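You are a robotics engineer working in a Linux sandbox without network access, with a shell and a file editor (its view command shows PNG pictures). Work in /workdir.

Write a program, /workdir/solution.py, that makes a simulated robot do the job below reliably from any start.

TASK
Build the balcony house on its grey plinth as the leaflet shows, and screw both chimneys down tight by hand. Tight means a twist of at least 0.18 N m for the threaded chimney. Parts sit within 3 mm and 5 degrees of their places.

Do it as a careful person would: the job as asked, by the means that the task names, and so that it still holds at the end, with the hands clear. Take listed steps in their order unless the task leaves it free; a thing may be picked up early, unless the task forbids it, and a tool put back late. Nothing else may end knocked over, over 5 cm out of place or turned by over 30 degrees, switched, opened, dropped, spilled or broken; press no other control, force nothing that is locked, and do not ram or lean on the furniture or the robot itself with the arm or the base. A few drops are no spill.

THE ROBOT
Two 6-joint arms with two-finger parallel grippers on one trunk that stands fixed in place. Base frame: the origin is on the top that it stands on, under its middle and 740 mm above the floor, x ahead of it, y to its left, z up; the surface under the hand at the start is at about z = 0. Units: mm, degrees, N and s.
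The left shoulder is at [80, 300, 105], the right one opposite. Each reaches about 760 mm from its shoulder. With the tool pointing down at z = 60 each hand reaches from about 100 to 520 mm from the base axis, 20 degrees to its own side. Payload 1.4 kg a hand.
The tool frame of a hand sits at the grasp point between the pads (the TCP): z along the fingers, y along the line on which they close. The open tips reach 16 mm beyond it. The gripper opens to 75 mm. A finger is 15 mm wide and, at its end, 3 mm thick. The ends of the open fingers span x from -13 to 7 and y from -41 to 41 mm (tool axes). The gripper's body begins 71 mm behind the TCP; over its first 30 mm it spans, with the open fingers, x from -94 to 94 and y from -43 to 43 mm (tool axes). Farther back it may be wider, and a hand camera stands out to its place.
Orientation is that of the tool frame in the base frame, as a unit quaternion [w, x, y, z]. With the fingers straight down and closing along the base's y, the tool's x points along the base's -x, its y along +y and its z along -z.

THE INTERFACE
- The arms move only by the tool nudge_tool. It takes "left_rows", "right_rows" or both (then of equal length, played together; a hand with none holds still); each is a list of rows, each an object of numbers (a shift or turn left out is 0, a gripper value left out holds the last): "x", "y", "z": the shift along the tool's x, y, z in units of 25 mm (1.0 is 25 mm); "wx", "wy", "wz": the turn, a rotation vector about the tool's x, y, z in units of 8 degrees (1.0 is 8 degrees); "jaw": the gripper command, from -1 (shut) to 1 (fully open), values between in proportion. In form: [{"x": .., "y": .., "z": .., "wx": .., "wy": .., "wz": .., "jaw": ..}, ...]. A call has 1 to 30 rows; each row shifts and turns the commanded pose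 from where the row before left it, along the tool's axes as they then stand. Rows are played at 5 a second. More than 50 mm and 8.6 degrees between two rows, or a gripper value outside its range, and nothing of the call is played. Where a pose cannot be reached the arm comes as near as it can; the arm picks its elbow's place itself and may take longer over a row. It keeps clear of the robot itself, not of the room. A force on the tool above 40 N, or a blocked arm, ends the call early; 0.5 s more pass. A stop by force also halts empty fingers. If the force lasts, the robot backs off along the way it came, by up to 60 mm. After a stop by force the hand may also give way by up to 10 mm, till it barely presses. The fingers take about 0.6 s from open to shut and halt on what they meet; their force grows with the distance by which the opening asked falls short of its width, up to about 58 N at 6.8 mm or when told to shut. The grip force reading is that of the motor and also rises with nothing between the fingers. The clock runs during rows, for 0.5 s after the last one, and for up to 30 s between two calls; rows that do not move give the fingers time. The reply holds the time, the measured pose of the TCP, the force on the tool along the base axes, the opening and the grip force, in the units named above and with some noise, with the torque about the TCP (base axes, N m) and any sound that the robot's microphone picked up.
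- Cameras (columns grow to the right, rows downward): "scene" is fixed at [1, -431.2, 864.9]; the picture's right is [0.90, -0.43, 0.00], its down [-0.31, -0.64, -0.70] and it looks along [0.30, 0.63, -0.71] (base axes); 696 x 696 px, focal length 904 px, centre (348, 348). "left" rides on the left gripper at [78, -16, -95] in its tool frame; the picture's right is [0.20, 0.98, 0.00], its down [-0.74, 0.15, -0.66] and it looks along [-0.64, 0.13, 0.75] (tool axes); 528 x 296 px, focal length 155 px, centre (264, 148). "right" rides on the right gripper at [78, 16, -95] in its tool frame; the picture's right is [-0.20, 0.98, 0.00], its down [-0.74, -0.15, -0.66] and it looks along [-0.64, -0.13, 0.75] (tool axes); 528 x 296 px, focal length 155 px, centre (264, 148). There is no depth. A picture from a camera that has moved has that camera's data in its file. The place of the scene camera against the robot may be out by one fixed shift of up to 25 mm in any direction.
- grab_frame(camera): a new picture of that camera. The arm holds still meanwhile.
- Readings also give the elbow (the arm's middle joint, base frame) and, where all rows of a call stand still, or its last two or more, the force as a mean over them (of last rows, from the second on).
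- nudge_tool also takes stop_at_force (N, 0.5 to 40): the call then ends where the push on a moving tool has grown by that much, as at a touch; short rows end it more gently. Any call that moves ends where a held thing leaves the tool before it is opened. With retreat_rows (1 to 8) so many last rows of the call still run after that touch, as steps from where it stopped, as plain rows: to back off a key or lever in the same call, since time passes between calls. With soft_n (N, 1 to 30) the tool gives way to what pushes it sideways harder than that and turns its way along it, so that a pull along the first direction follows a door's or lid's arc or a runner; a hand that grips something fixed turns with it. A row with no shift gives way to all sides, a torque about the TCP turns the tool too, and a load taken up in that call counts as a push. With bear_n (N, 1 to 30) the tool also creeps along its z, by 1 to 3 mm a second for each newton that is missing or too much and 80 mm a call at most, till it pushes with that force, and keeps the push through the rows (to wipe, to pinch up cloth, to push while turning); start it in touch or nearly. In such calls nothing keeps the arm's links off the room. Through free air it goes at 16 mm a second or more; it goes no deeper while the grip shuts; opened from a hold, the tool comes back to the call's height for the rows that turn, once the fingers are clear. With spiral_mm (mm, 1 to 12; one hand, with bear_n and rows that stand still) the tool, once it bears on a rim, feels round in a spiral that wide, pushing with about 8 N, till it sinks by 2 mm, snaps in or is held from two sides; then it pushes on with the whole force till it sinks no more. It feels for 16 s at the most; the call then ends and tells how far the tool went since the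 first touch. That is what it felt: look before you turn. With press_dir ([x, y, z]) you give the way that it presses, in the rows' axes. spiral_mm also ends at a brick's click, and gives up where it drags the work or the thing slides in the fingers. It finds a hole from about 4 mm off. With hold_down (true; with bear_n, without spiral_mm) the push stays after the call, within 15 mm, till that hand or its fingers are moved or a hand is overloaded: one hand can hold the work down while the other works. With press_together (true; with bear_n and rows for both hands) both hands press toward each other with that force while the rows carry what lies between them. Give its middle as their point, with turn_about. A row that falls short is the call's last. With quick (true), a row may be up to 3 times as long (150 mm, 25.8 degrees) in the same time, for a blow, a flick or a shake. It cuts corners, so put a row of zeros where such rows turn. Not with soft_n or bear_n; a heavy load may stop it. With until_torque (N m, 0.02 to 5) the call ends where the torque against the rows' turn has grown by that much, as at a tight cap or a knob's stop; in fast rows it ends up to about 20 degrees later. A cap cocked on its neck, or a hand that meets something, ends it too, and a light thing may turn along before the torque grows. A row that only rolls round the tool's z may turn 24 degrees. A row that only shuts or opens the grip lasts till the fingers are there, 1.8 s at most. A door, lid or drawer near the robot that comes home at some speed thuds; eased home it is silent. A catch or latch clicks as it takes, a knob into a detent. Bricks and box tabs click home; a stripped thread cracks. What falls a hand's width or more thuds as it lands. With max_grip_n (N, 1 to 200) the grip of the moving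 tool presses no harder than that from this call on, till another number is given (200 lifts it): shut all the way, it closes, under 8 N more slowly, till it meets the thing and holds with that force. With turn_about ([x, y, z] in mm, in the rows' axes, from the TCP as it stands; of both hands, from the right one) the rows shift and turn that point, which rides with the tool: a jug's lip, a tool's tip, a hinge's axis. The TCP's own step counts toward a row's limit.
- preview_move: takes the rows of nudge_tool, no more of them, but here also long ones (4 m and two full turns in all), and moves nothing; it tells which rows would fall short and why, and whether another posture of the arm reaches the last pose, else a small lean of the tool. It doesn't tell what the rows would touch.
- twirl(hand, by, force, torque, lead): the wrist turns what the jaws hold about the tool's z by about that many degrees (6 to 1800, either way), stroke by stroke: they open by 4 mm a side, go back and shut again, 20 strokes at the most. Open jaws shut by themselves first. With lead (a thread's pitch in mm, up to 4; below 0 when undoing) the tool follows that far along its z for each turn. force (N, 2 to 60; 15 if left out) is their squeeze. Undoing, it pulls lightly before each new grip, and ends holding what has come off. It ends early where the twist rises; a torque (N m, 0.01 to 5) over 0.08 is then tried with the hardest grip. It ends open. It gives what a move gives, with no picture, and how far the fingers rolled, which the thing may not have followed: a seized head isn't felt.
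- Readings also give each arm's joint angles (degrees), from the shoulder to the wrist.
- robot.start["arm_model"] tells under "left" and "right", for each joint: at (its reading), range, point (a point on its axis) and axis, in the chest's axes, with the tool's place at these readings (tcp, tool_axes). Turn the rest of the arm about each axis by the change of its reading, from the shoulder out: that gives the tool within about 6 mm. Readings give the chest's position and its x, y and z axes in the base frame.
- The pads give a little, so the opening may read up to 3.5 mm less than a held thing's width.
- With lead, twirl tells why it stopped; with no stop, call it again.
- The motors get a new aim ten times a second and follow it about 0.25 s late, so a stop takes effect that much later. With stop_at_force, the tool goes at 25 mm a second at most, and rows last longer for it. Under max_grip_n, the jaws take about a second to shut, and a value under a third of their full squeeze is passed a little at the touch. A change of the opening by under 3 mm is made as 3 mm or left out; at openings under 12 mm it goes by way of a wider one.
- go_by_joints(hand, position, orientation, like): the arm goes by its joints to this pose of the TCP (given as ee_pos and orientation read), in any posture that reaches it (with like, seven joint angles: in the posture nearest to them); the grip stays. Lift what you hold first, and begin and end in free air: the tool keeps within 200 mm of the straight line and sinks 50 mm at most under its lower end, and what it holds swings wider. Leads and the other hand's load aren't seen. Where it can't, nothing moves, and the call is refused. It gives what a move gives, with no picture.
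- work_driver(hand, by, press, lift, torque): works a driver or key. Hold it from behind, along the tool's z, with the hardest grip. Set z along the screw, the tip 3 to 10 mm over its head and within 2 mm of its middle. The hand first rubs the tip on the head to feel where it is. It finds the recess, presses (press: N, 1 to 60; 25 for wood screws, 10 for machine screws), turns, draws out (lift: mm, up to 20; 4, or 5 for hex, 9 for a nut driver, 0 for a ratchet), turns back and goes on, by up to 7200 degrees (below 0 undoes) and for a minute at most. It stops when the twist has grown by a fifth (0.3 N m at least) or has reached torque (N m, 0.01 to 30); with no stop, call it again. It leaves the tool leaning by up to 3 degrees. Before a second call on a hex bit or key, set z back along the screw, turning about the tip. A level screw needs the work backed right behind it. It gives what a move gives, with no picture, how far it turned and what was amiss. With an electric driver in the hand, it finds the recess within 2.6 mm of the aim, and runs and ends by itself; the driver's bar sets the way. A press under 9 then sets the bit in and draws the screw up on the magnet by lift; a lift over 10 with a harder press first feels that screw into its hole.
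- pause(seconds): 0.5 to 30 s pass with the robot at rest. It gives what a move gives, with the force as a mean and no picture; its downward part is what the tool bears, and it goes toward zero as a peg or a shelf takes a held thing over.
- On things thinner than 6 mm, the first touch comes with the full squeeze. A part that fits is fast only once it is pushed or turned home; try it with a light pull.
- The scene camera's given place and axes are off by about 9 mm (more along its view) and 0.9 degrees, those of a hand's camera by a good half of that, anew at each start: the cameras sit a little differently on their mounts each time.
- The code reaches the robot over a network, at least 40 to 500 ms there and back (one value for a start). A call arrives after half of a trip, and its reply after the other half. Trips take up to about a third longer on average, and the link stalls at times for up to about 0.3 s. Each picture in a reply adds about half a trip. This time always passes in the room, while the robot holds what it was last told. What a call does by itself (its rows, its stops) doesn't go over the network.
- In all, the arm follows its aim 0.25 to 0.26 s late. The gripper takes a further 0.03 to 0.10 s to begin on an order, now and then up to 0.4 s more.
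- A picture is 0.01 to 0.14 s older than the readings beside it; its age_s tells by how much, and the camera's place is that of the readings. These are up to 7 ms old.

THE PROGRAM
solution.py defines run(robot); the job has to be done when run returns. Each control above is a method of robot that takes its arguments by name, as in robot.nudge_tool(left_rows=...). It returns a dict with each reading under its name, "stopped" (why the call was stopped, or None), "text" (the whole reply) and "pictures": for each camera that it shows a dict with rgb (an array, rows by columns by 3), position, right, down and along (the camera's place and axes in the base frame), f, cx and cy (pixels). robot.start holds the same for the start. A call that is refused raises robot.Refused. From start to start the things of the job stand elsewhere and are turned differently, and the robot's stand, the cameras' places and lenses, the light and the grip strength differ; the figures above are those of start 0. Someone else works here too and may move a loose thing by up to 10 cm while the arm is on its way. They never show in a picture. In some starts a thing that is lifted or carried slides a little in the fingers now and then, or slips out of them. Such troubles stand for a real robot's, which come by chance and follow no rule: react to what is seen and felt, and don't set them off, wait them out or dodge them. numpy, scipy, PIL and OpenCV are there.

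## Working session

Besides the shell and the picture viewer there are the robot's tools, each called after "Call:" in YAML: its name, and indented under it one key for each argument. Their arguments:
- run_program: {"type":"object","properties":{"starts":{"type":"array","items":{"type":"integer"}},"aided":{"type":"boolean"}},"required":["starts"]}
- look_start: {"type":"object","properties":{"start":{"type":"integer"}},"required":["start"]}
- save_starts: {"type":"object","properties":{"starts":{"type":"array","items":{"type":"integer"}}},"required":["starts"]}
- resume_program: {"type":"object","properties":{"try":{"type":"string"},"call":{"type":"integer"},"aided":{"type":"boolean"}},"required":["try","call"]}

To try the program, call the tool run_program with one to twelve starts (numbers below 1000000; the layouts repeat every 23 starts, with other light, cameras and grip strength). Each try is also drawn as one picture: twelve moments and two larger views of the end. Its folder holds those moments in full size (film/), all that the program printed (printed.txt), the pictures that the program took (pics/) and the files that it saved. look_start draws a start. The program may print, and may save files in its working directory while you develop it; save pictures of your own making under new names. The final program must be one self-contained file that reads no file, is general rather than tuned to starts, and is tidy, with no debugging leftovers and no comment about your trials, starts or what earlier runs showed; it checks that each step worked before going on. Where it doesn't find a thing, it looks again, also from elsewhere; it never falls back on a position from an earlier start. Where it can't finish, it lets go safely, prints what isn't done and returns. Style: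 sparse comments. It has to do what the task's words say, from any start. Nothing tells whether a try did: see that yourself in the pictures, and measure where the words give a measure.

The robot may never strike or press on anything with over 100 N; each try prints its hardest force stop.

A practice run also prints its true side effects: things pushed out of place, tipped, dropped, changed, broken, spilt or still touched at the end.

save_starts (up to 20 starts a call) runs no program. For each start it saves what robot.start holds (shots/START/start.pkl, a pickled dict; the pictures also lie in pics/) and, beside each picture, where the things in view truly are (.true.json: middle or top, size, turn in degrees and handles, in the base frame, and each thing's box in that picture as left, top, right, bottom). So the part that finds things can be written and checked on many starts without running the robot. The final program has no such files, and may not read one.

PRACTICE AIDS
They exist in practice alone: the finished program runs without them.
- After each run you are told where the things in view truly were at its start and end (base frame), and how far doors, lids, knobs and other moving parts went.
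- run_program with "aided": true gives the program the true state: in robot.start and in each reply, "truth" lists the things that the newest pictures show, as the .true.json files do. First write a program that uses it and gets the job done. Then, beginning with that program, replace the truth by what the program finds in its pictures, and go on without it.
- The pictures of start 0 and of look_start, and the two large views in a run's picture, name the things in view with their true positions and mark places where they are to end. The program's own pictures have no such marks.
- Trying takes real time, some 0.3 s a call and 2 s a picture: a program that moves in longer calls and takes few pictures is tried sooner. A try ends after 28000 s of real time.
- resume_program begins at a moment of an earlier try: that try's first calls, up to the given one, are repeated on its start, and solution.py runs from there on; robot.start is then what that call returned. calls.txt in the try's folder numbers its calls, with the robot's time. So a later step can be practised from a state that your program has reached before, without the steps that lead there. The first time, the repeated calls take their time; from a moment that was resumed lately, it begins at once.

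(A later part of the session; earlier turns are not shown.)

Call:
run_program:
  starts: [147,148,149,150,151,152,153,154,155,156,157,158]

```text
start 147: the program ran to its end; ended at 1333 s after 875 calls; force stops 0; side effects: none; picture: runs/037_start147/film.png
truly, at the start (base frame, mm): house plinth middle [432.0, 205.0, 106.0], turned 175.0 degrees; ground storey middle [178.0, 442.0, 35.0], turned 101.0 degrees; balcony floor middle [300.0, 446.0, 9.0], turned -93.0 degrees; upper storey middle [463.0, 364.0, 36.0], turned -99.0 degrees; tiled roof middle [479.0, 576.0, 18.0], turned -89.0 degrees; house door middle [430.0, -5.0, 38.0], turned -90.0 degrees; balcony shutter middle [430.0, 53.0, 38.0], turned -90.0 degrees; balcony shutter middle [430.0, -63.0, 38.0], turned -90.0 degrees; baluster middle [411.0, -122.0, 20.0], turned -103.0 degrees; baluster middle [307.0, 32.0, 20.0], turned -19.0 degrees; baluster middle [233.0, 18.0, 20.0], turned 158.0 degrees; baluster middle [173.0, 172.0, 20.0], turned -125.0 degrees; handrail middle [385.0, 389.0, 6.0], turned -90.0 degrees; threaded chimney middle [146.0, 224.0, 15.0], turned 81.0 degrees; threaded chimney middle [222.0, 132.0, 15.0], turned -35.0 degrees; bus bumper middle [407.0, -286.0, 7.0], turned -90.0 degrees
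truly, at the end (base frame, mm): house plinth middle [392.0, 188.0, 106.0], turned -164.0 degrees; ground storey middle [400.0, 161.0, 55.0], turned -165.0 degrees; balcony floor middle [394.0, 182.0, 99.0], turned -164.0 degrees; upper storey middle [400.0, 161.0, 133.0], turned -164.0 degrees; tiled roof middle [401.0, 161.0, 187.0], turned -164.0 degrees; house door middle [396.0, 177.0, 57.0], turned -165.0 degrees; balcony shutter middle [424.0, 184.0, 133.0], turned -164.0 degrees; balcony shutter middle [367.0, 168.0, 133.0], turned -164.0 degrees; baluster middle [331.0, 204.0, 118.0], turned -30.0 degrees; baluster middle [436.0, 233.0, 118.0], turned -119.0 degrees; baluster middle [366.0, 213.0, 118.0], turned -151.0 degrees; baluster middle [401.0, 223.0, 118.0], turned 127.0 degrees; handrail middle [384.0, 219.0, 135.0], turned -164.0 degrees; threaded chimney middle [357.0, 149.0, 220.0], turned 59.0 degrees; threaded chimney middle [443.0, 174.0, 220.0], turned -67.0 degrees; bus chassis middle [215.0, -480.0, 19.0], turned -90.0 degrees
Setback: the chimney could not be reached
Setback: the chimney could not be reached
Not done: handrail not quite home

start 148: the program ran to its end; ended at 1012 s after 762 calls; force stops 0; side effects: none; picture: runs/037_start148/film.png
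truly, at the start (base frame, mm): house plinth middle [433.0, 87.0, 106.0], turned -79.0 degrees; ground storey middle [215.0, 427.0, 35.0], turned 139.0 degrees; balcony floor middle [244.0, 265.0, 9.0], turned 29.0 degrees; upper storey middle [456.0, 315.0, 36.0], turned -31.0 degrees; tiled roof middle [397.0, 534.0, 18.0], turned -3.0 degrees; house door middle [430.0, -105.0, 38.0], turned -90.0 degrees; balcony shutter middle [430.0, -47.0, 38.0], turned -90.0 degrees; balcony shutter middle [430.0, -163.0, 38.0], turned -90.0 degrees; baluster middle [509.0, -34.0, 20.0], turned 157.0 degrees; baluster middle [209.0, 56.0, 20.0], turned 54.0 degrees; baluster middle [174.0, 61.0, 20.0], turned 11.0 degrees; baluster middle [504.0, -79.0, 20.0], turned 1.0 degrees; handrail middle [492.0, 428.0, 6.0], turned 155.0 degrees; threaded chimney middle [243.0, 124.0, 15.0], turned 44.0 degrees; threaded chimney middle [289.0, 71.0, 15.0], turned 106.0 degrees; bus roof middle [380.0, -305.0, 13.0], turned 0.0 degrees
truly, at the end (base frame, mm): house plinth middle [387.0, 133.0, 106.0], turned -72.0 degrees; ground storey middle [413.0, 141.0, 55.0], turned -72.0 degrees; balcony floor middle [391.0, 136.0, 99.0], turned -72.0 degrees; upper storey middle [413.0, 142.0, 133.0], turned -72.0 degrees; tiled roof middle [414.0, 142.0, 187.0], turned -72.0 degrees; house door middle [398.0, 136.0, 57.0], turned -72.0 degrees; balcony shutter middle [389.0, 165.0, 133.0], turned -72.0 degrees; balcony shutter middle [408.0, 109.0, 133.0], turned -72.0 degrees; baluster middle [360.0, 107.0, 118.0], turned 121.0 degrees; baluster middle [339.0, 176.0, 118.0], turned -137.0 degrees; baluster middle [350.0, 142.0, 118.0], turned -6.0 degrees; baluster middle [371.0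, 73.0, 118.0], turned -24.0 degrees; handrail middle [355.0, 124.0, 135.0], turned 108.0 degrees; threaded chimney middle [427.0, 99.0, 220.0], turned -41.0 degrees; threaded chimney middle [399.0, 185.0, 220.0], turned 60.0 degrees; bus chassis middle [215.0, -580.0, 19.0], turned -90.0 degrees
The house is built and both chimneys are tight.

start 149: the program ran to its end; ended at 1299 s after 820 calls; force stops 0; side effects: none; picture: runs/037_start149/film.png
truly, at the start (base frame, mm): house plinth middle [395.0, 221.0, 106.0], turned -94.0 degrees; ground storey middle [298.0, 590.0, 35.0], turned -19.0 degrees; balcony floor middle [213.0, 417.0, 9.0], turned -128.0 degrees; upper storey middle [454.0, 362.0, 36.0], turned 6.0 degrees; tiled roof middle [526.0, 562.0, 18.0], turned -157.0 degrees; house door middle [430.0, -5.0, 38.0], turned -90.0 degrees; balcony shutter middle [430.0, 53.0, 38.0], turned -90.0 degrees; balcony shutter middle [430.0, -63.0, 38.0], turned -90.0 degrees; baluster middle [532.0, -83.0, 20.0], turned -13.0 degrees; baluster middle [511.0, 153.0, 20.0], turned -146.0 degrees; baluster middle [392.0, 103.0, 20.0], turned 26.0 degrees; baluster middle [314.0, 84.0, 20.0], turned 88.0 degrees; handrail middle [228.0, 129.0, 6.0], turned 96.0 degrees; threaded chimney middle [295.0, 269.0, 15.0], turned 133.0 degrees; threaded chimney middle [290.0, 185.0, 15.0], turned -165.0 degrees; bus bumper middle [407.0, -286.0, 7.0], turned -90.0 degrees
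truly, at the end (base frame, mm): house plinth middle [427.0, 267.0, 106.0], turned -44.0 degrees; ground storey middle [445.0, 286.0, 55.0], turned -44.0 degrees; balcony floor middle [431.0, 271.0, 99.0], turned -44.0 degrees; upper storey middle [445.0, 286.0, 133.0], turned -44.0 degrees; tiled roof middle [446.0, 287.0, 187.0], turned 136.0 degrees; house door middle [435.0, 275.0, 57.0], turned -44.0 degrees; balcony shutter middle [414.0, 296.0, 133.0], turned -44.0 degrees; balcony shutter middle [456.0, 254.0, 133.0], turned -44.0 degrees; baluster middle [445.0, 206.0, 118.0], turned -2.0 degrees; baluster middle [392.0, 256.0, 118.0], turned 150.0 degrees; baluster middle [366.0, 280.0, 118.0], turned 28.0 degrees; baluster middle [418.0, 231.0, 118.0], turned 109.0 degrees; handrail middle [405.0, 242.0, 135.0], turned 137.0 degrees; threaded chimney middle [414.0, 318.0, 220.0], turned 94.0 degrees; threaded chimney middle [478.0, 255.0, 220.0], turned 131.0 degrees; lacquer tin middle [490.0, 745.0, 31.0], turned -90.0 degrees
The house is built and both chimneys are tight.

start 150: the program ran to its end; ended at 1156 s after 790 calls; force stops 0; side effects: none; picture: runs/037_start150/film.png
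truly, at the start (base frame, mm): house plinth middle [373.0, -220.0, 106.0], turned -88.0 degrees; ground storey middle [566.0, 175.0, 35.0], turned 128.0 degrees; balcony floor middle [271.0, -16.0, 9.0], turned -161.0 degrees; upper storey middle [491.0, -31.0, 36.0], turned -84.0 degrees; tiled roof middle [290.0, 248.0, 18.0], turned -166.0 degrees; house door middle [430.0, -405.0, 38.0], turned -90.0 degrees; balcony shutter middle [430.0, -347.0, 38.0], turned -90.0 degrees; balcony shutter middle [430.0, -463.0, 38.0], turned -90.0 degrees; baluster middle [492.0, -286.0, 20.0], turned 61.0 degrees; baluster middle [159.0, -432.0, 20.0], turned 138.0 degrees; baluster middle [508.0, -249.0, 20.0], turned -81.0 degrees; baluster middle [247.0, -154.0, 20.0], turned 119.0 degrees; handrail middle [398.0, -39.0, 6.0], turned -94.0 degrees; threaded chimney middle [242.0, -235.0, 15.0], turned 30.0 degrees; threaded chimney middle [232.0, -363.0, 15.0], turned -90.0 degrees; lacquer tin middle [490.0, 345.0, 31.0], turned -90.0 degrees
truly, at the end (base frame, mm): house plinth middle [383.0, -191.0, 106.0], turned -123.0 degrees; ground storey middle [407.0, -205.0, 55.0], turned -123.0 degrees; balcony floor middle [387.0, -194.0, 99.0], turned -122.0 degrees; upper storey middle [405.0, -206.0, 133.0], turned -122.0 degrees; tiled roof middle [405.0, -206.0, 187.0], turned -123.0 degrees; balcony shutter middle [408.0, -173.0, 133.0], turned -122.0 degrees; balcony shutter middle [376.0, -222.0, 133.0], turned -122.0 degrees; baluster middle [345.0, -189.0, 118.0], turned 75.0 degrees; baluster middle [326.0, -220.0, 118.0], turned -22.0 degrees; baluster middle [365.0, -159.0, 118.0], turned -92.0 degrees; baluster middle [384.0, -129.0, 118.0], turned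 127.0 degrees; handrail middle [355.0, -174.0, 135.0], turned -123.0 degrees; threaded chimney middle [431.0, -168.0, 220.0], turned 64.0 degrees; threaded chimney middle [382.0, -244.0, 220.0], turned -34.0 degrees; bus bonnet middle [222.0, -605.0, 14.0], turned -90.0 degrees; wheel set middle [225.0, -688.0, 20.0], turned -90.0 degrees
The house is built and both chimneys are tight.

start 151: the program ran to its end; ended at 1375 s after 878 calls; force stops 0; side effects: none; picture: runs/037_start151/film.png
truly, at the start (base frame, mm): house plinth middle [412.0, -198.0, 106.0], turned 57.0 degrees; ground storey middle [142.0, 91.0, 35.0], turned -96.0 degrees; balcony floor middle [283.0, 15.0, 9.0], turned 30.0 degrees; upper storey middle [542.0, 107.0, 36.0], turned -20.0 degrees; tiled roof middle [326.0, 234.0, 18.0], turned -86.0 degrees; house door middle [430.0, -405.0, 38.0], turned -90.0 degrees; balcony shutter middle [430.0, -347.0, 38.0], turned -90.0 degrees; balcony shutter middle [430.0, -463.0, 38.0], turned -90.0 degrees; baluster middle [418.0, -499.0, 20.0], turned 15.0 degrees; baluster middle [282.0, -262.0, 20.0], turned -77.0 degrees; baluster middle [235.0, -399.0, 20.0], turned 28.0 degrees; baluster middle [260.0, -332.0, 20.0], turned 66.0 degrees; handrail middle [426.0, 4.0, 6.0], turned -80.0 degrees; threaded chimney middle [160.0, -216.0, 15.0], turned 9.0 degrees; threaded chimney middle [238.0, -287.0, 15.0], turned 13.0 degrees; lacquer tin middle [490.0, 345.0, 31.0], turned -90.0 degrees
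truly, at the end (base frame, mm): house plinth middle [403.0, -206.0, 106.0], turned -19.0 degrees; ground storey middle [413.0, -181.0, 55.0], turned -19.0 degrees; balcony floor middle [405.0, -202.0, 99.0], turned -19.0 degrees; upper storey middle [412.0, -181.0, 133.0], turned -19.0 degrees; tiled roof middle [413.0, -180.0, 187.0], turned 161.0 degrees; baluster middle [342.0, -220.0, 118.0], turned -90.0 degrees; baluster middle [376.0, -232.0, 118.0], turned -11.0 degrees; handrail middle [393.0, -238.0, 135.0], turned 161.0 degrees; threaded chimney middle [455.0, -195.0, 220.0], turned -112.0 degrees; threaded chimney middle [370.0, -165.0, 220.0], turned 74.0 degrees; bus bonnet middle [222.0, -605.0, 14.0], turned -90.0 degrees; wheel set middle [225.0, -688.0, 20.0], turned -90.0 degrees; wheel set middle [317.0, -688.0, 20.0], turned -90.0 degrees; bus roof middle [380.0, -605.0, 13.0], turned 0.0 degrees; bus bumper middle [407.0, -686.0, 7.0], turned -90.0 degrees; bus chassis middle [215.0, -880.0, 19.0], turned -90.0 degrees
Setback: the upper storey does not sit in the fingers as it should
The house is built and both chimneys are tight.

start 152: the program ran to its end; ended at 1270 s after 998 calls; force stops 0; side effects: none; picture: runs/037_start152/film.png
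truly, at the start (base frame, mm): house plinth middle [368.0, 197.0, 106.0], turned -93.0 degrees; ground storey middle [201.0, 561.0, 35.0], turned 173.0 degrees; balcony floor middle [274.0, 391.0, 9.0], turned 135.0 degrees; upper storey middle [461.0, 388.0, 36.0], turned -82.0 degrees; tiled roof middle [410.0, 606.0, 18.0], turned 98.0 degrees; house door middle [430.0, -5.0, 38.0], turned -90.0 degrees; balcony shutter middle [430.0, 53.0, 38.0], turned -90.0 degrees; balcony shutter middle [430.0, -63.0, 38.0], turned -90.0 degrees; baluster middle [351.0, -123.0, 20.0], turned 25.0 degrees; baluster middle [228.0, 17.0, 20.0], turned -69.0 degrees; baluster middle [234.0, 91.0, 20.0], turned -5.0 degrees; baluster middle [482.0, 195.0, 20.0], turned 133.0 degrees; handrail middle [395.0, 400.0, 6.0], turned -91.0 degrees; threaded chimney middle [186.0, 160.0, 15.0], turned -41.0 degrees; threaded chimney middle [253.0, 129.0, 15.0], turned 164.0 degrees; bus bumper middle [407.0, -286.0, 7.0], turned -90.0 degrees
truly, at the end (base frame, mm): house plinth middle [387.0, 213.0, 106.0], turned -64.0 degrees; ground storey middle [413.0, 225.0, 55.0], turned -65.0 degrees; balcony floor middle [392.0, 215.0, 99.0], turned -64.0 degrees; upper storey middle [413.0, 225.0, 133.0], turned -64.0 degrees; tiled roof middle [414.0, 225.0, 187.0], turned -64.0 degrees; house door middle [400.0, 218.0, 57.0], turned -65.0 degrees; balcony shutter middle [387.0, 245.0, 133.0], turned -64.0 degrees; balcony shutter middle [413.0, 191.0, 133.0], turned -64.0 degrees; baluster middle [367.0, 183.0, 118.0], turned 29.0 degrees; baluster middle [351.0, 215.0, 118.0], turned -42.0 degrees; baluster middle [335.0, 247.0, 118.0], turned -7.0 degrees; baluster middle [382.0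, 150.0, 118.0], turned -128.0 degrees; handrail middle [358.0, 199.0, 135.0], turned -64.0 degrees; threaded chimney middle [432.0, 185.0, 220.0], turned 23.0 degrees; threaded chimney middle [393.0, 266.0, 220.0], turned 117.0 degrees; bus chassis middle [215.0, -480.0, 19.0], turned -90.0 degrees
The house is built and both chimneys are tight.

start 153: the program ran to its end; ended at 1162 s after 753 calls; force stops 0; side effects: none; picture: runs/037_start153/film.png
truly, at the start (base frame, mm): house plinth middle [338.0, -190.0, 106.0], turned -94.0 degrees; ground storey middle [114.0, -45.0, 35.0], turned 85.0 degrees; balcony floor middle [312.0, 5.0, 9.0], turned -90.0 degrees; upper storey middle [470.0, 8.0, 36.0], turned -99.0 degrees; tiled roof middle [401.0, 199.0, 18.0], turned -128.0 degrees; house door middle [430.0, -405.0, 38.0], turned -90.0 degrees; balcony shutter middle [430.0, -347.0, 38.0], turned -90.0 degrees; balcony shutter middle [430.0, -463.0, 38.0], turned -90.0 degrees; baluster middle [167.0, -341.0, 20.0], turned -171.0 degrees; baluster middle [488.0, -267.0, 20.0], turned -130.0 degrees; baluster middle [235.0, -200.0, 20.0], turned 101.0 degrees; baluster middle [490.0, -235.0, 20.0], turned -168.0 degrees; handrail middle [398.0, 12.0, 6.0], turned -85.0 degrees; threaded chimney middle [180.0, -161.0, 15.0], turned -97.0 degrees; threaded chimney middle [188.0, -258.0, 15.0], turned 87.0 degrees; lacquer tin middle [490.0, 345.0, 31.0], turned -90.0 degrees
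truly, at the end (base frame, mm): house plinth middle [398.0, -182.0, 106.0], turned -128.0 degrees; ground storey middle [419.0, -198.0, 55.0], turned -128.0 degrees; balcony floor middle [401.0, -185.0, 99.0], turned -128.0 degrees; upper storey middle [419.0, -198.0, 133.0], turned -128.0 degrees; tiled roof middle [419.0, -198.0, 187.0], turned -128.0 degrees; house door middle [407.0, -190.0, 57.0], turned -128.0 degrees; balcony shutter middle [425.0, -165.0, 133.0], turned -128.0 degrees; balcony shutter middle [389.0, -212.0, 133.0], turned -128.0 degrees; baluster middle [339.0, -204.0, 118.0], turned 47.0 degrees; baluster middle [360.0, -175.0, 118.0], turned -142.0 degrees; baluster middle [383.0, -148.0, 118.0], turned 167.0 degrees; baluster middle [405.0, -120.0, 118.0], turned 73.0 degrees; handrail middle [371.0, -162.0, 135.0], turned -129.0 degrees; threaded chimney middle [448.0, -164.0, 220.0], turned -125.0 degrees; threaded chimney middle [392.0, -234.0, 220.0], turned 135.0 degrees; bus bonnet middle [222.0, -605.0, 14.0], turned -90.0 degrees
The house is built and both chimneys are tight.

start 154: the program ran to its end; ended at 1280 s after 946 calls; force stops 0; side effects: none; picture: runs/037_start154/film.png
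truly, at the start (base frame, mm): house plinth middle [423.0, -189.0, 106.0], turned 11.0 degrees; ground storey middle [250.0, 163.0, 35.0], turned 5.0 degrees; balcony floor middle [195.0, 9.0, 9.0], turned -62.0 degrees; upper storey middle [581.0, 168.0, 36.0], turned -96.0 degrees; tiled roof middle [256.0, 286.0, 18.0], turned 6.0 degrees; house door middle [430.0, -405.0, 38.0], turned -90.0 degrees; balcony shutter middle [430.0, -347.0, 38.0], turned -90.0 degrees; balcony shutter middle [430.0, -463.0, 38.0], turned -90.0 degrees; baluster middle [504.0, -323.0, 20.0], turned 152.0 degrees; baluster middle [310.0, -303.0, 20.0], turned 42.0 degrees; baluster middle [278.0, -139.0, 20.0], turned 172.0 degrees; baluster middle [496.0, -470.0, 20.0], turned 22.0 degrees; handrail middle [233.0, -208.0, 6.0], turned 171.0 degrees; threaded chimney middle [206.0, -141.0, 15.0], turned -26.0 degrees; threaded chimney middle [163.0, -286.0, 15.0], turned 88.0 degrees; lacquer tin middle [490.0, 345.0, 31.0], turned -90.0 degrees
truly, at the end (base frame, mm): house plinth middle [429.0, -189.0, 106.0], turned -17.0 degrees; ground storey middle [438.0, -163.0, 55.0], turned -17.0 degrees; balcony floor middle [431.0, -185.0, 99.0], turned -16.0 degrees; upper storey middle [437.0, -163.0, 133.0], turned -17.0 degrees; tiled roof middle [437.0, -163.0, 187.0], turned 163.0 degrees; baluster middle [403.0, -216.0, 118.0], turned 147.0 degrees; baluster middle [368.0, -206.0, 118.0], turned 41.0 degrees; handrail middle [420.0, -222.0, 135.0], turned 164.0 degrees; threaded chimney middle [394.0, -150.0, 220.0], turned -18.0 degrees; threaded chimney middle [480.0, -176.0, 220.0], turned -63.0 degrees; bus bonnet middle [222.0, -605.0, 14.0], turned -90.0 degrees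; wheel set middle [225.0, -688.0, 20.0], turned -90.0 degrees; wheel set middle [317.0, -688.0, 20.0], turned -90.0 degrees; bus roof middle [380.0, -605.0, 13.0], turned 0.0 degrees; bus bumper middle [407.0, -686.0, 7.0], turned -90.0 degrees; bus chassis middle [215.0, -880.0, 19.0], turned -90.0 degrees
Setback: the ground storey is not where it was
The house is built and both chimneys are tight.

start 155: the program ran to its end; ended at 1413 s after 983 calls; force stops 0; side effects: none; picture: runs/037_start155/film.png
truly, at the start (base frame, mm): house plinth middle [385.0, 102.0, 106.0], turned -92.0 degrees; ground storey middle [271.0, 468.0, 35.0], turned 158.0 degrees; balcony floor middle [307.0, 310.0, 9.0], turned -93.0 degrees; upper storey middle [471.0, 292.0, 36.0], turned -90.0 degrees; tiled roof middle [593.0, 463.0, 18.0], turned 164.0 degrees; house door middle [430.0, -105.0, 38.0], turned -90.0 degrees; balcony shutter middle [430.0, -47.0, 38.0], turned -90.0 degrees; balcony shutter middle [430.0, -163.0, 38.0], turned -90.0 degrees; baluster middle [498.0, -207.0, 20.0], turned -130.0 degrees; baluster middle [278.0, 138.0, 20.0], turned 19.0 degrees; baluster middle [491.0, 112.0, 20.0], turned 45.0 degrees; baluster middle [473.0, -4.0, 20.0], turned 87.0 degrees; handrail middle [396.0, 290.0, 6.0], turned 84.0 degrees; threaded chimney middle [160.0, 89.0, 15.0], turned 148.0 degrees; threaded chimney middle [191.0, 25.0, 15.0], turned 91.0 degrees; bus roof middle [380.0, -305.0, 13.0], turned 0.0 degrees
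truly, at the end (base frame, mm): house plinth middle [378.0, 101.0, 106.0], turned -70.0 degrees; ground storey middle [404.0, 110.0, 55.0], turned -71.0 degrees; balcony floor middle [383.0, 104.0, 99.0], turned -70.0 degrees; upper storey middle [403.0, 111.0, 133.0], turned -70.0 degrees; tiled roof middle [404.0, 112.0, 187.0], turned 109.0 degrees; house door middle [389.0, 106.0, 57.0], turned -71.0 degrees; balcony shutter middle [379.0, 135.0, 133.0], turned -70.0 degrees; balcony shutter middle [399.0, 77.0, 133.0], turned -70.0 degrees; baluster middle [366.0, 41.0, 118.0], turned -107.0 degrees; baluster middle [330.0, 143.0, 118.0], turned 27.0 degrees; baluster middle [342.0, 109.0, 118.0], turned 66.0 degrees; baluster middle [354.0, 75.0, 118.0], turned 15.0 degrees; handrail middle [348.0, 92.0, 135.0], turned 109.0 degrees; threaded chimney middle [420.0, 69.0, 220.0], turned -165.0 degrees; threaded chimney middle [389.0, 153.0, 220.0], turned 167.0 degrees; bus chassis middle [215.0, -580.0, 19.0], turned -90.0 degrees
Setback: the ground storey slipped out of the fingers
Setback: a part has been moved
Setback: the handrail is not where it was
Setback: the left arm fell short of its aim
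Setback: the left arm fell short of its aim
The house is built and both chimneys are tight.

start 156: the program ran to its end; ended at 1258 s after 801 calls; force stops 0; side effects: none; picture: runs/037_start156/film.png
truly, at the start (base frame, mm): house plinth middle [353.0, 82.0, 106.0], turned -71.0 degrees; ground storey middle [180.0, 473.0, 35.0], turned 131.0 degrees; balcony floor middle [313.0, 306.0, 9.0], turned 18.0 degrees; upper storey middle [513.0, 414.0, 36.0], turned 27.0 degrees; tiled roof middle [359.0, 522.0, 18.0], turned 77.0 degrees; house door middle [430.0, -105.0, 38.0], turned -90.0 degrees; balcony shutter middle [430.0, -47.0, 38.0], turned -90.0 degrees; balcony shutter middle [430.0, -163.0, 38.0], turned -90.0 degrees; baluster middle [341.0, 212.0, 20.0], turned -137.0 degrees; baluster middle [205.0, 167.0, 20.0], turned -24.0 degrees; baluster middle [243.0, 47.0, 20.0], turned 88.0 degrees; baluster middle [253.0, -158.0, 20.0], turned -77.0 degrees; handrail middle [486.0, 241.0, 6.0], turned -90.0 degrees; threaded chimney middle [198.0, 96.0, 15.0], turned 52.0 degrees; threaded chimney middle [148.0, 85.0, 15.0], turned 82.0 degrees; bus roof middle [380.0, -305.0, 13.0], turned 0.0 degrees
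truly, at the end (base frame, mm): house plinth middle [355.0, 83.0, 106.0], turned -72.0 degrees; ground storey middle [381.0, 90.0, 55.0], turned -72.0 degrees; balcony floor middle [360.0, 84.0, 99.0], turned -73.0 degrees; upper storey middle [381.0, 90.0, 133.0], turned -73.0 degrees; tiled roof middle [382.0, 90.0, 187.0], turned -73.0 degrees; house door middle [366.0, 85.0, 57.0], turned -72.0 degrees; balcony shutter middle [358.0, 113.0, 133.0], turned -73.0 degrees; balcony shutter middle [375.0, 56.0, 133.0], turned -73.0 degrees; baluster middle [308.0, 124.0, 118.0], turned -133.0 degrees; baluster middle [330.0, 55.0, 118.0], turned 88.0 degrees; baluster middle [319.0, 89.0, 118.0], turned 90.0 degrees; baluster middle [341.0, 21.0, 118.0], turned -62.0 degrees; handrail middle [324.0, 72.0, 135.0], turned -73.0 degrees; threaded chimney middle [368.0, 134.0, 220.0], turned 14.0 degrees; threaded chimney middle [395.0, 48.0, 220.0], turned 104.0 degrees; bus chassis middle [215.0, -580.0, 19.0], turned -90.0 degrees
Setback: the chimney is not where it was
The house is built and both chimneys are tight.

start 157: the program ran to its end; ended at 1422 s after 946 calls; force stops 0; side effects: none; picture: runs/037_start157/film.png
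truly, at the start (base frame, mm): house plinth middle [445.0, -217.0, 106.0], turned -108.0 degrees; ground storey middle [273.0, 269.0, 35.0], turned 137.0 degrees; balcony floor middle [266.0, -21.0, 9.0], turned -97.0 degrees; upper storey middle [479.0, -11.0, 36.0], turned 70.0 degrees; tiled roof middle [525.0, 189.0, 18.0], turned 152.0 degrees; house door middle [430.0, -405.0, 38.0], turned -90.0 degrees; balcony shutter middle [430.0, -347.0, 38.0], turned -90.0 degrees; balcony shutter middle [430.0, -463.0, 38.0], turned -90.0 degrees; baluster middle [224.0, -509.0, 20.0], turned -92.0 degrees; baluster middle [308.0, -326.0, 20.0], turned 136.0 degrees; baluster middle [394.0, -520.0, 20.0], turned 128.0 degrees; baluster middle [512.0, -397.0, 20.0], turned 162.0 degrees; handrail middle [374.0, 3.0, 6.0], turned -84.0 degrees; threaded chimney middle [276.0, -185.0, 15.0], turned 98.0 degrees; threaded chimney middle [242.0, -371.0, 15.0], turned -32.0 degrees; bus bonnet middle [222.0, -605.0, 14.0], turned -90.0 degrees
truly, at the end (base frame, mm): house plinth middle [407.0, -184.0, 106.0], turned -133.0 degrees; ground storey middle [427.0, -202.0, 55.0], turned -133.0 degrees; balcony floor middle [411.0, -187.0, 99.0], turned -133.0 degrees; upper storey middle [426.0, -203.0, 133.0], turned -133.0 degrees; tiled roof middle [427.0, -203.0, 187.0], turned 47.0 degrees; house door middle [416.0, -192.0, 57.0], turned -133.0 degrees; balcony shutter middle [436.0, -169.0, 133.0], turned -133.0 degrees; balcony shutter middle [395.0, -213.0, 133.0], turned -133.0 degrees; baluster middle [347.0, -200.0, 118.0], turned -171.0 degrees; baluster middle [420.0, -123.0, 118.0], turned -153.0 degrees; baluster middle [370.0, -175.0, 118.0], turned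 -172.0 degrees; baluster middle [395.0, -149.0, 118.0], turned -155.0 degrees; handrail middle [383.0, -161.0, 135.0], turned -133.0 degrees; threaded chimney middle [458.0, -170.0, 220.0], turned 96.0 degrees; threaded chimney middle [396.0, -236.0, 220.0], turned -102.0 degrees; bus bonnet middle [222.0, -605.0, 14.0], turned -90.0 degrees
Setback: the shutter slipped out of the fingers
Setback: a part has been moved
Setback: the roof is not where it was
The house is built and both chimneys are tight.

start 158: the program ran to its end; ended at 1091 s after 805 calls; force stops 0; side effects: none; picture: runs/037_start158/film.png
truly, at the start (base frame, mm): house plinth middle [402.0, 219.0, 106.0], turned -93.0 degrees; ground storey middle [279.0, 659.0, 35.0], turned -66.0 degrees; balcony floor middle [216.0, 393.0, 9.0], turned 98.0 degrees; upper storey middle [418.0, 444.0, 36.0], turned 27.0 degrees; tiled roof middle [531.0, 576.0, 18.0], turned 3.0 degrees; house door middle [430.0, -5.0, 38.0], turned -90.0 degrees; balcony shutter middle [430.0, 53.0, 38.0], turned -90.0 degrees; balcony shutter middle [430.0, -63.0, 38.0], turned -90.0 degrees; baluster middle [273.0, 182.0, 20.0], turned -117.0 degrees; baluster middle [235.0, 161.0, 20.0], turned -60.0 degrees; baluster middle [272.0, 75.0, 20.0], turned 136.0 degrees; baluster middle [502.0, -38.0, 20.0], turned 71.0 degrees; handrail middle [500.0, 222.0, 6.0], turned 82.0 degrees; threaded chimney middle [297.0, 266.0, 15.0], turned -108.0 degrees; threaded chimney middle [248.0, 20.0, 15.0], turned 105.0 degrees; bus bumper middle [407.0, -286.0, 7.0], turned -90.0 degrees
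truly, at the end (base frame, mm): house plinth middle [414.0, 207.0, 106.0], turned -55.0 degrees; ground storey middle [438.0, 223.0, 55.0], turned -55.0 degrees; balcony floor middle [418.0, 211.0, 99.0], turned -55.0 degrees; upper storey middle [437.0, 224.0, 133.0], turned -56.0 degrees; tiled roof middle [437.0, 223.0, 187.0], turned -55.0 degrees; house door middle [425.0, 215.0, 57.0], turned -55.0 degrees; balcony shutter middle [407.0, 240.0, 133.0], turned -56.0 degrees; balcony shutter middle [442.0, 191.0, 133.0], turned -56.0 degrees; baluster middle [357.0, 235.0, 118.0], turned -164.0 degrees; baluster middle [377.0, 205.0, 118.0], turned 92.0 degrees; baluster middle [398.0, 175.0, 118.0], turned 153.0 degrees; baluster middle [419.0, 145.0, 118.0], turned 62.0 degrees; handrail middle [388.0, 190.0, 135.0], turned 125.0 degrees; threaded chimney middle [412.0, 260.0, 220.0], turned -97.0 degrees; threaded chimney middle [463.0, 186.0, 220.0], turned 146.0 degrees; wheel set middle [225.0, -288.0, 20.0], turned -90.0 degrees
Setback: the ground storey slipped out of the fingers
The house is built and both chimneys are tight.
```

```bash
cd /workdir; head -3 e022.txt; cat ends.py; cat > e037.txt <<'E'
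147;392 188 -164;g 400 161 55 -165;f 394 182 99 -164;u 400 161 133 -164;r 401 161 187 -164;d 396 177 57 -165;s 424 184 133 -164;s 367 168 133 -164;b 331 204 118;b 436 233 118;b 366 213 118;b 401 223 118;h 384 219 135 -164;c 357 149 220;c 443 174 220
148;387 133 -72;g 413 141 55 -72;f 391 136 99 -72;u 413 142 133 -72;r 414 142 187 -72;d 398 136 57 -72;s 389 165 133 -72;s 408 109 133 -72;b 360 107 118;b 339 176 118;b 350 142 118;b 371 73 118;h 355 124 135 108;c 427 99 220;c 399 185 220
149;427 267 -44;g 445 286 55 -44;f 431 271 99 -44;u 445 286 133 -44;r 446 287 187 136;d 435 275 57 -44;s 414 296 133 -44;s 456 254 133 -44;b 445 206 118;b 392 256 118;b 366 280 118;b 418 231 118;h 405 242 135 137;c 414 318 220;c 478 255 220
150;383 -191 -123;g 407 -205 55 -123;f 387 -194 99 -122;u 405 -206 133 -122;r 405 -206 187 -123;s 408 -173 133 -122;s 376 -222 133 -122;b 345 -189 118;b 326 -220 118;b 365 -159 118;b 384 -129 118;h 355 -174 135 -123;c 431 -168 220;c 382 -244 220
151;403 -206 -19;g 413 -181 55 -19;f 405 -202 99 -19;u 412 -181 133 -19;r 413 -180 187 161;b 342 -220 118;b 376 -232 118;h 393 -238 135 161;c 455 -195 220;c 370 -165 220
152;387 213 -64;g 413 225 55 -65;f 392 215 99 -64;u 413 225 133 -64;r 414 225 187 -64;d 400 218 57 -65;s 387 245 133 -64;s 413 191 133 -64;b 367 183 118;b 351 215 118;b 335 247 118;b 382 150 118;h 358 199 135 -64;c 432 185 220;c 393 266 220
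153;398 -182 -128;g 419 -198 55 -128;f 401 -185 99 -128;u 419 -198 133 -128;r 419 -198 187 -128;d 407 -190 57 -128;s 425 -165 133 -128;s 389 -212 133 -128;b 339 -204 118;b 360 -175 118;b 383 -148 118;b 405 -120 118;h 371 -162 135 -129;c 448 -164 220;c 392 -234 220
154;429 -189 -17;g 438 -163 55 -17;f 431 -185 99 -16;u 437 -163 133 -17;r 437 -163 187 163;b 403 -216 118;b 368 -206 118;h 420 -222 135 164;c 394 -150 220;c 480 -176 220
155;378 101 -70;g 404 110 55 -71;f 383 104 99 -70;u 403 111 133 -70;r 404 112 187 109;d 389 106 57 -71;s 379 135 133 -70;s 399 77 133 -70;b 366 41 118;b 330 143 118;b 342 109 118;b 354 75 118;h 348 92 135 109;c 420 69 220;c 389 153 220
156;355 83 -72;g 381 90 55 -72;f 360 84 99 -73;u 381 90 133 -73;r 382 90 187 -73;d 366 85 57 -72;s 358 113 133 -73;s 375 56 133 -73;b 308 124 118;b 330 55 118;b 319 89 118;b 341 21 118;h 324 72 135 -73;c 368 134 220;c 395 48 220
157;407 -184 -133;g 427 -202 55 -133;f 411 -187 99 -133;u 426 -203 133 -133;r 427 -203 187 47;d 416 -192 57 -133;s 436 -169 133 -133;s 395 -213 133 -133;b 347 -200 118;b 420 -123 118;b 370 -175 118;b 395 -149 118;h 383 -161 135 -133;c 458 -170 220;c 396 -236 220
158;414 207 -55;g 438 223 55 -55;f 418 211 99 -55;u 437 224 133 -56;r 437 223 187 -55;d 425 215 57 -55;s 407 240 133 -56;s 442 191 133 -56;b 357 235 118;b 377 205 118;b 398 175 118;b 419 145 118;h 388 190 135 125;c 412 260 220;c 463 186 220
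E
python ends.py e037.txt; cat front.py; python front.py 037
```

```text
60;388 197 -58;g 411 212 55 -58;f 392 200 99 -58;u 411 212 133 -58;r 413 212 187 -58;d 399 203 57 -58;s 382 229 133 -58;s 414 178 133 -58;b 390 135 118;b 371 164 118;b 351 195 118;b 332 225 118;h 361 180 135 -57;c 436 174 220;c 388 250 220
61;399 -183 -127;g 421 -199 55 -127;f 404 -187 99 -127;u 421 -199 133 -127;r 421 -200 187 -127;d 409 -190 57 -127;s 427 -165 133 -127;s 391 -213 133 -127;b 341 -207 118;b 386 -150 118;b 363 -179 118;b 407 -122 118;h 374 -164 135 -128;c 449 -164 220;c 394 -236 220
62;420 -186 -18;g 429 -160 55 -18;f 422 -180 99 -19;u 428 -159 133 -18;r 428 -160 187 162;b 359 -199 118;h 411 -216 135 162;c 386 -145 220;c 472 -174 220
import sys,numpy as np
exec(open('fin.py').read().splitlines()[1])
K={'g':'gro','f':'flo','u':'upp','r':'roo','d':'doo','s':'shu','b':'bal','h':'han','c':'chi'}
for line in open(sys.argv[1]):
    name,*items=[x.strip() for x in line.split(';')]
    x,y,a=map(float,items[0].split()); out=[]
    best=None
    for da in (0,):
        t=np.radians(a+da); R=np.array([[np.cos(t),np.sin(t),0],[-np.sin(t),np.cos(t),0],[0,0,1]]); out=[]
        for it in items[1:]:
            k,*v=it.split(); v=np.array(v,float); e=np.linalg.norm(R@(v[:3]-(x,y,0))-want[K[k]],axis=1)
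            ang=0 if len(v)<4 else abs((v[3]-a+90)%180-90) if k in 'rhds' else abs((v[3]-a+180)%360-180)
            out.append((round(e.min(),1),K[k],ang,e.argmin()))
    print(name,len({(o[1],o[3]) for o in out}),'of 14 in view; worst %.1f mm (%s); worst turn %.0f'%(max(out)[0],max(out)[1],max(o[2] for o in out)))
147 14 of 14 in view; worst 1.4 mm (roo); worst turn 1
148 14 of 14 in view; worst 2.6 mm (bal); worst turn 0
149 14 of 14 in view; worst 2.0 mm (han); worst turn 1
150 13 of 14 in view; worst 1.9 mm (shu); worst turn 1
151 9 of 14 in view; worst 1.8 mm (han); worst turn 0
152 14 of 14 in view; worst 2.0 mm (shu); worst turn 1
153 14 of 14 in view; worst 2.3 mm (bal); worst turn 1
154 9 of 14 in view; worst 2.4 mm (han); worst turn 1
155 14 of 14 in view; worst 2.3 mm (bal); worst turn 1
156 14 of 14 in view; worst 2.6 mm (shu); worst turn 1
157 14 of 14 in view; worst 1.8 mm (bal); worst turn 0
158 14 of 14 in view; worst 2.2 mm (bal); worst turn 1
import sys,glob,json,cv2,numpy as np
run=sys.argv[1]; tiles=[]
for line in open(f'e{run}.txt'):
    name,pl=line.split(';')[:2]
    if sys.argv[2:] and name not in sys.argv[2:]: continue
    x,y,a=map(float,pl.split()); t=np.radians(a); front=np.array([np.sin(t),-np.cos(t),0]); c=np.array([x,y,115.])+10*front
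    fs=sorted(glob.glob(f'runs/{run}_start{name}/pics/*.json'),key=lambda s:int(s.split('/')[-1].split('_')[0])); best=[]
    N=int(fs[-1].split('/')[-1].split('_')[0])
    for f in fs:
        n=int(f.split('/')[-1].split('_')[0])
        if n<N-330: continue
        j=json.load(open(f)); d=c-j['position']; z=d@j['along']
        if z<50: continue
        u,v=j['cx']+j['f']*(d@j['right'])/z,j['cy']+j['f']*(d@j['down'])/z
        if not(20<u<2*j['cx']-20 and 20<v<2*j['cy']-20): continue
        best.append((-(d@front)/np.linalg.norm(d)*(0.2 if 'scene' in f else 1)+n/3000,f,u,v,j['f']/z,n,N))
    _,f,u,v,s,n,N=max(best); im=cv2.imread(f[:-4]+'png'); r=125*s
    M=np.array([[200/r,0,200-200/r*u],[0,200/r,200-200/r*v]]); T=cv2.warpAffine(im,M,(400,400),flags=cv2.INTER_CUBIC)
    cv2.putText(T,f'{name}: {n}/{N}',(5,20),0,0.6,(0,255,0),2); tiles.append(T)
while len(tiles)%4: tiles.append(0*tiles[0])
cv2.imwrite('v/front.jpg',np.vstack([np.hstack(tiles[k:k+4]) for k in range(0,len(tiles),4)]))
```

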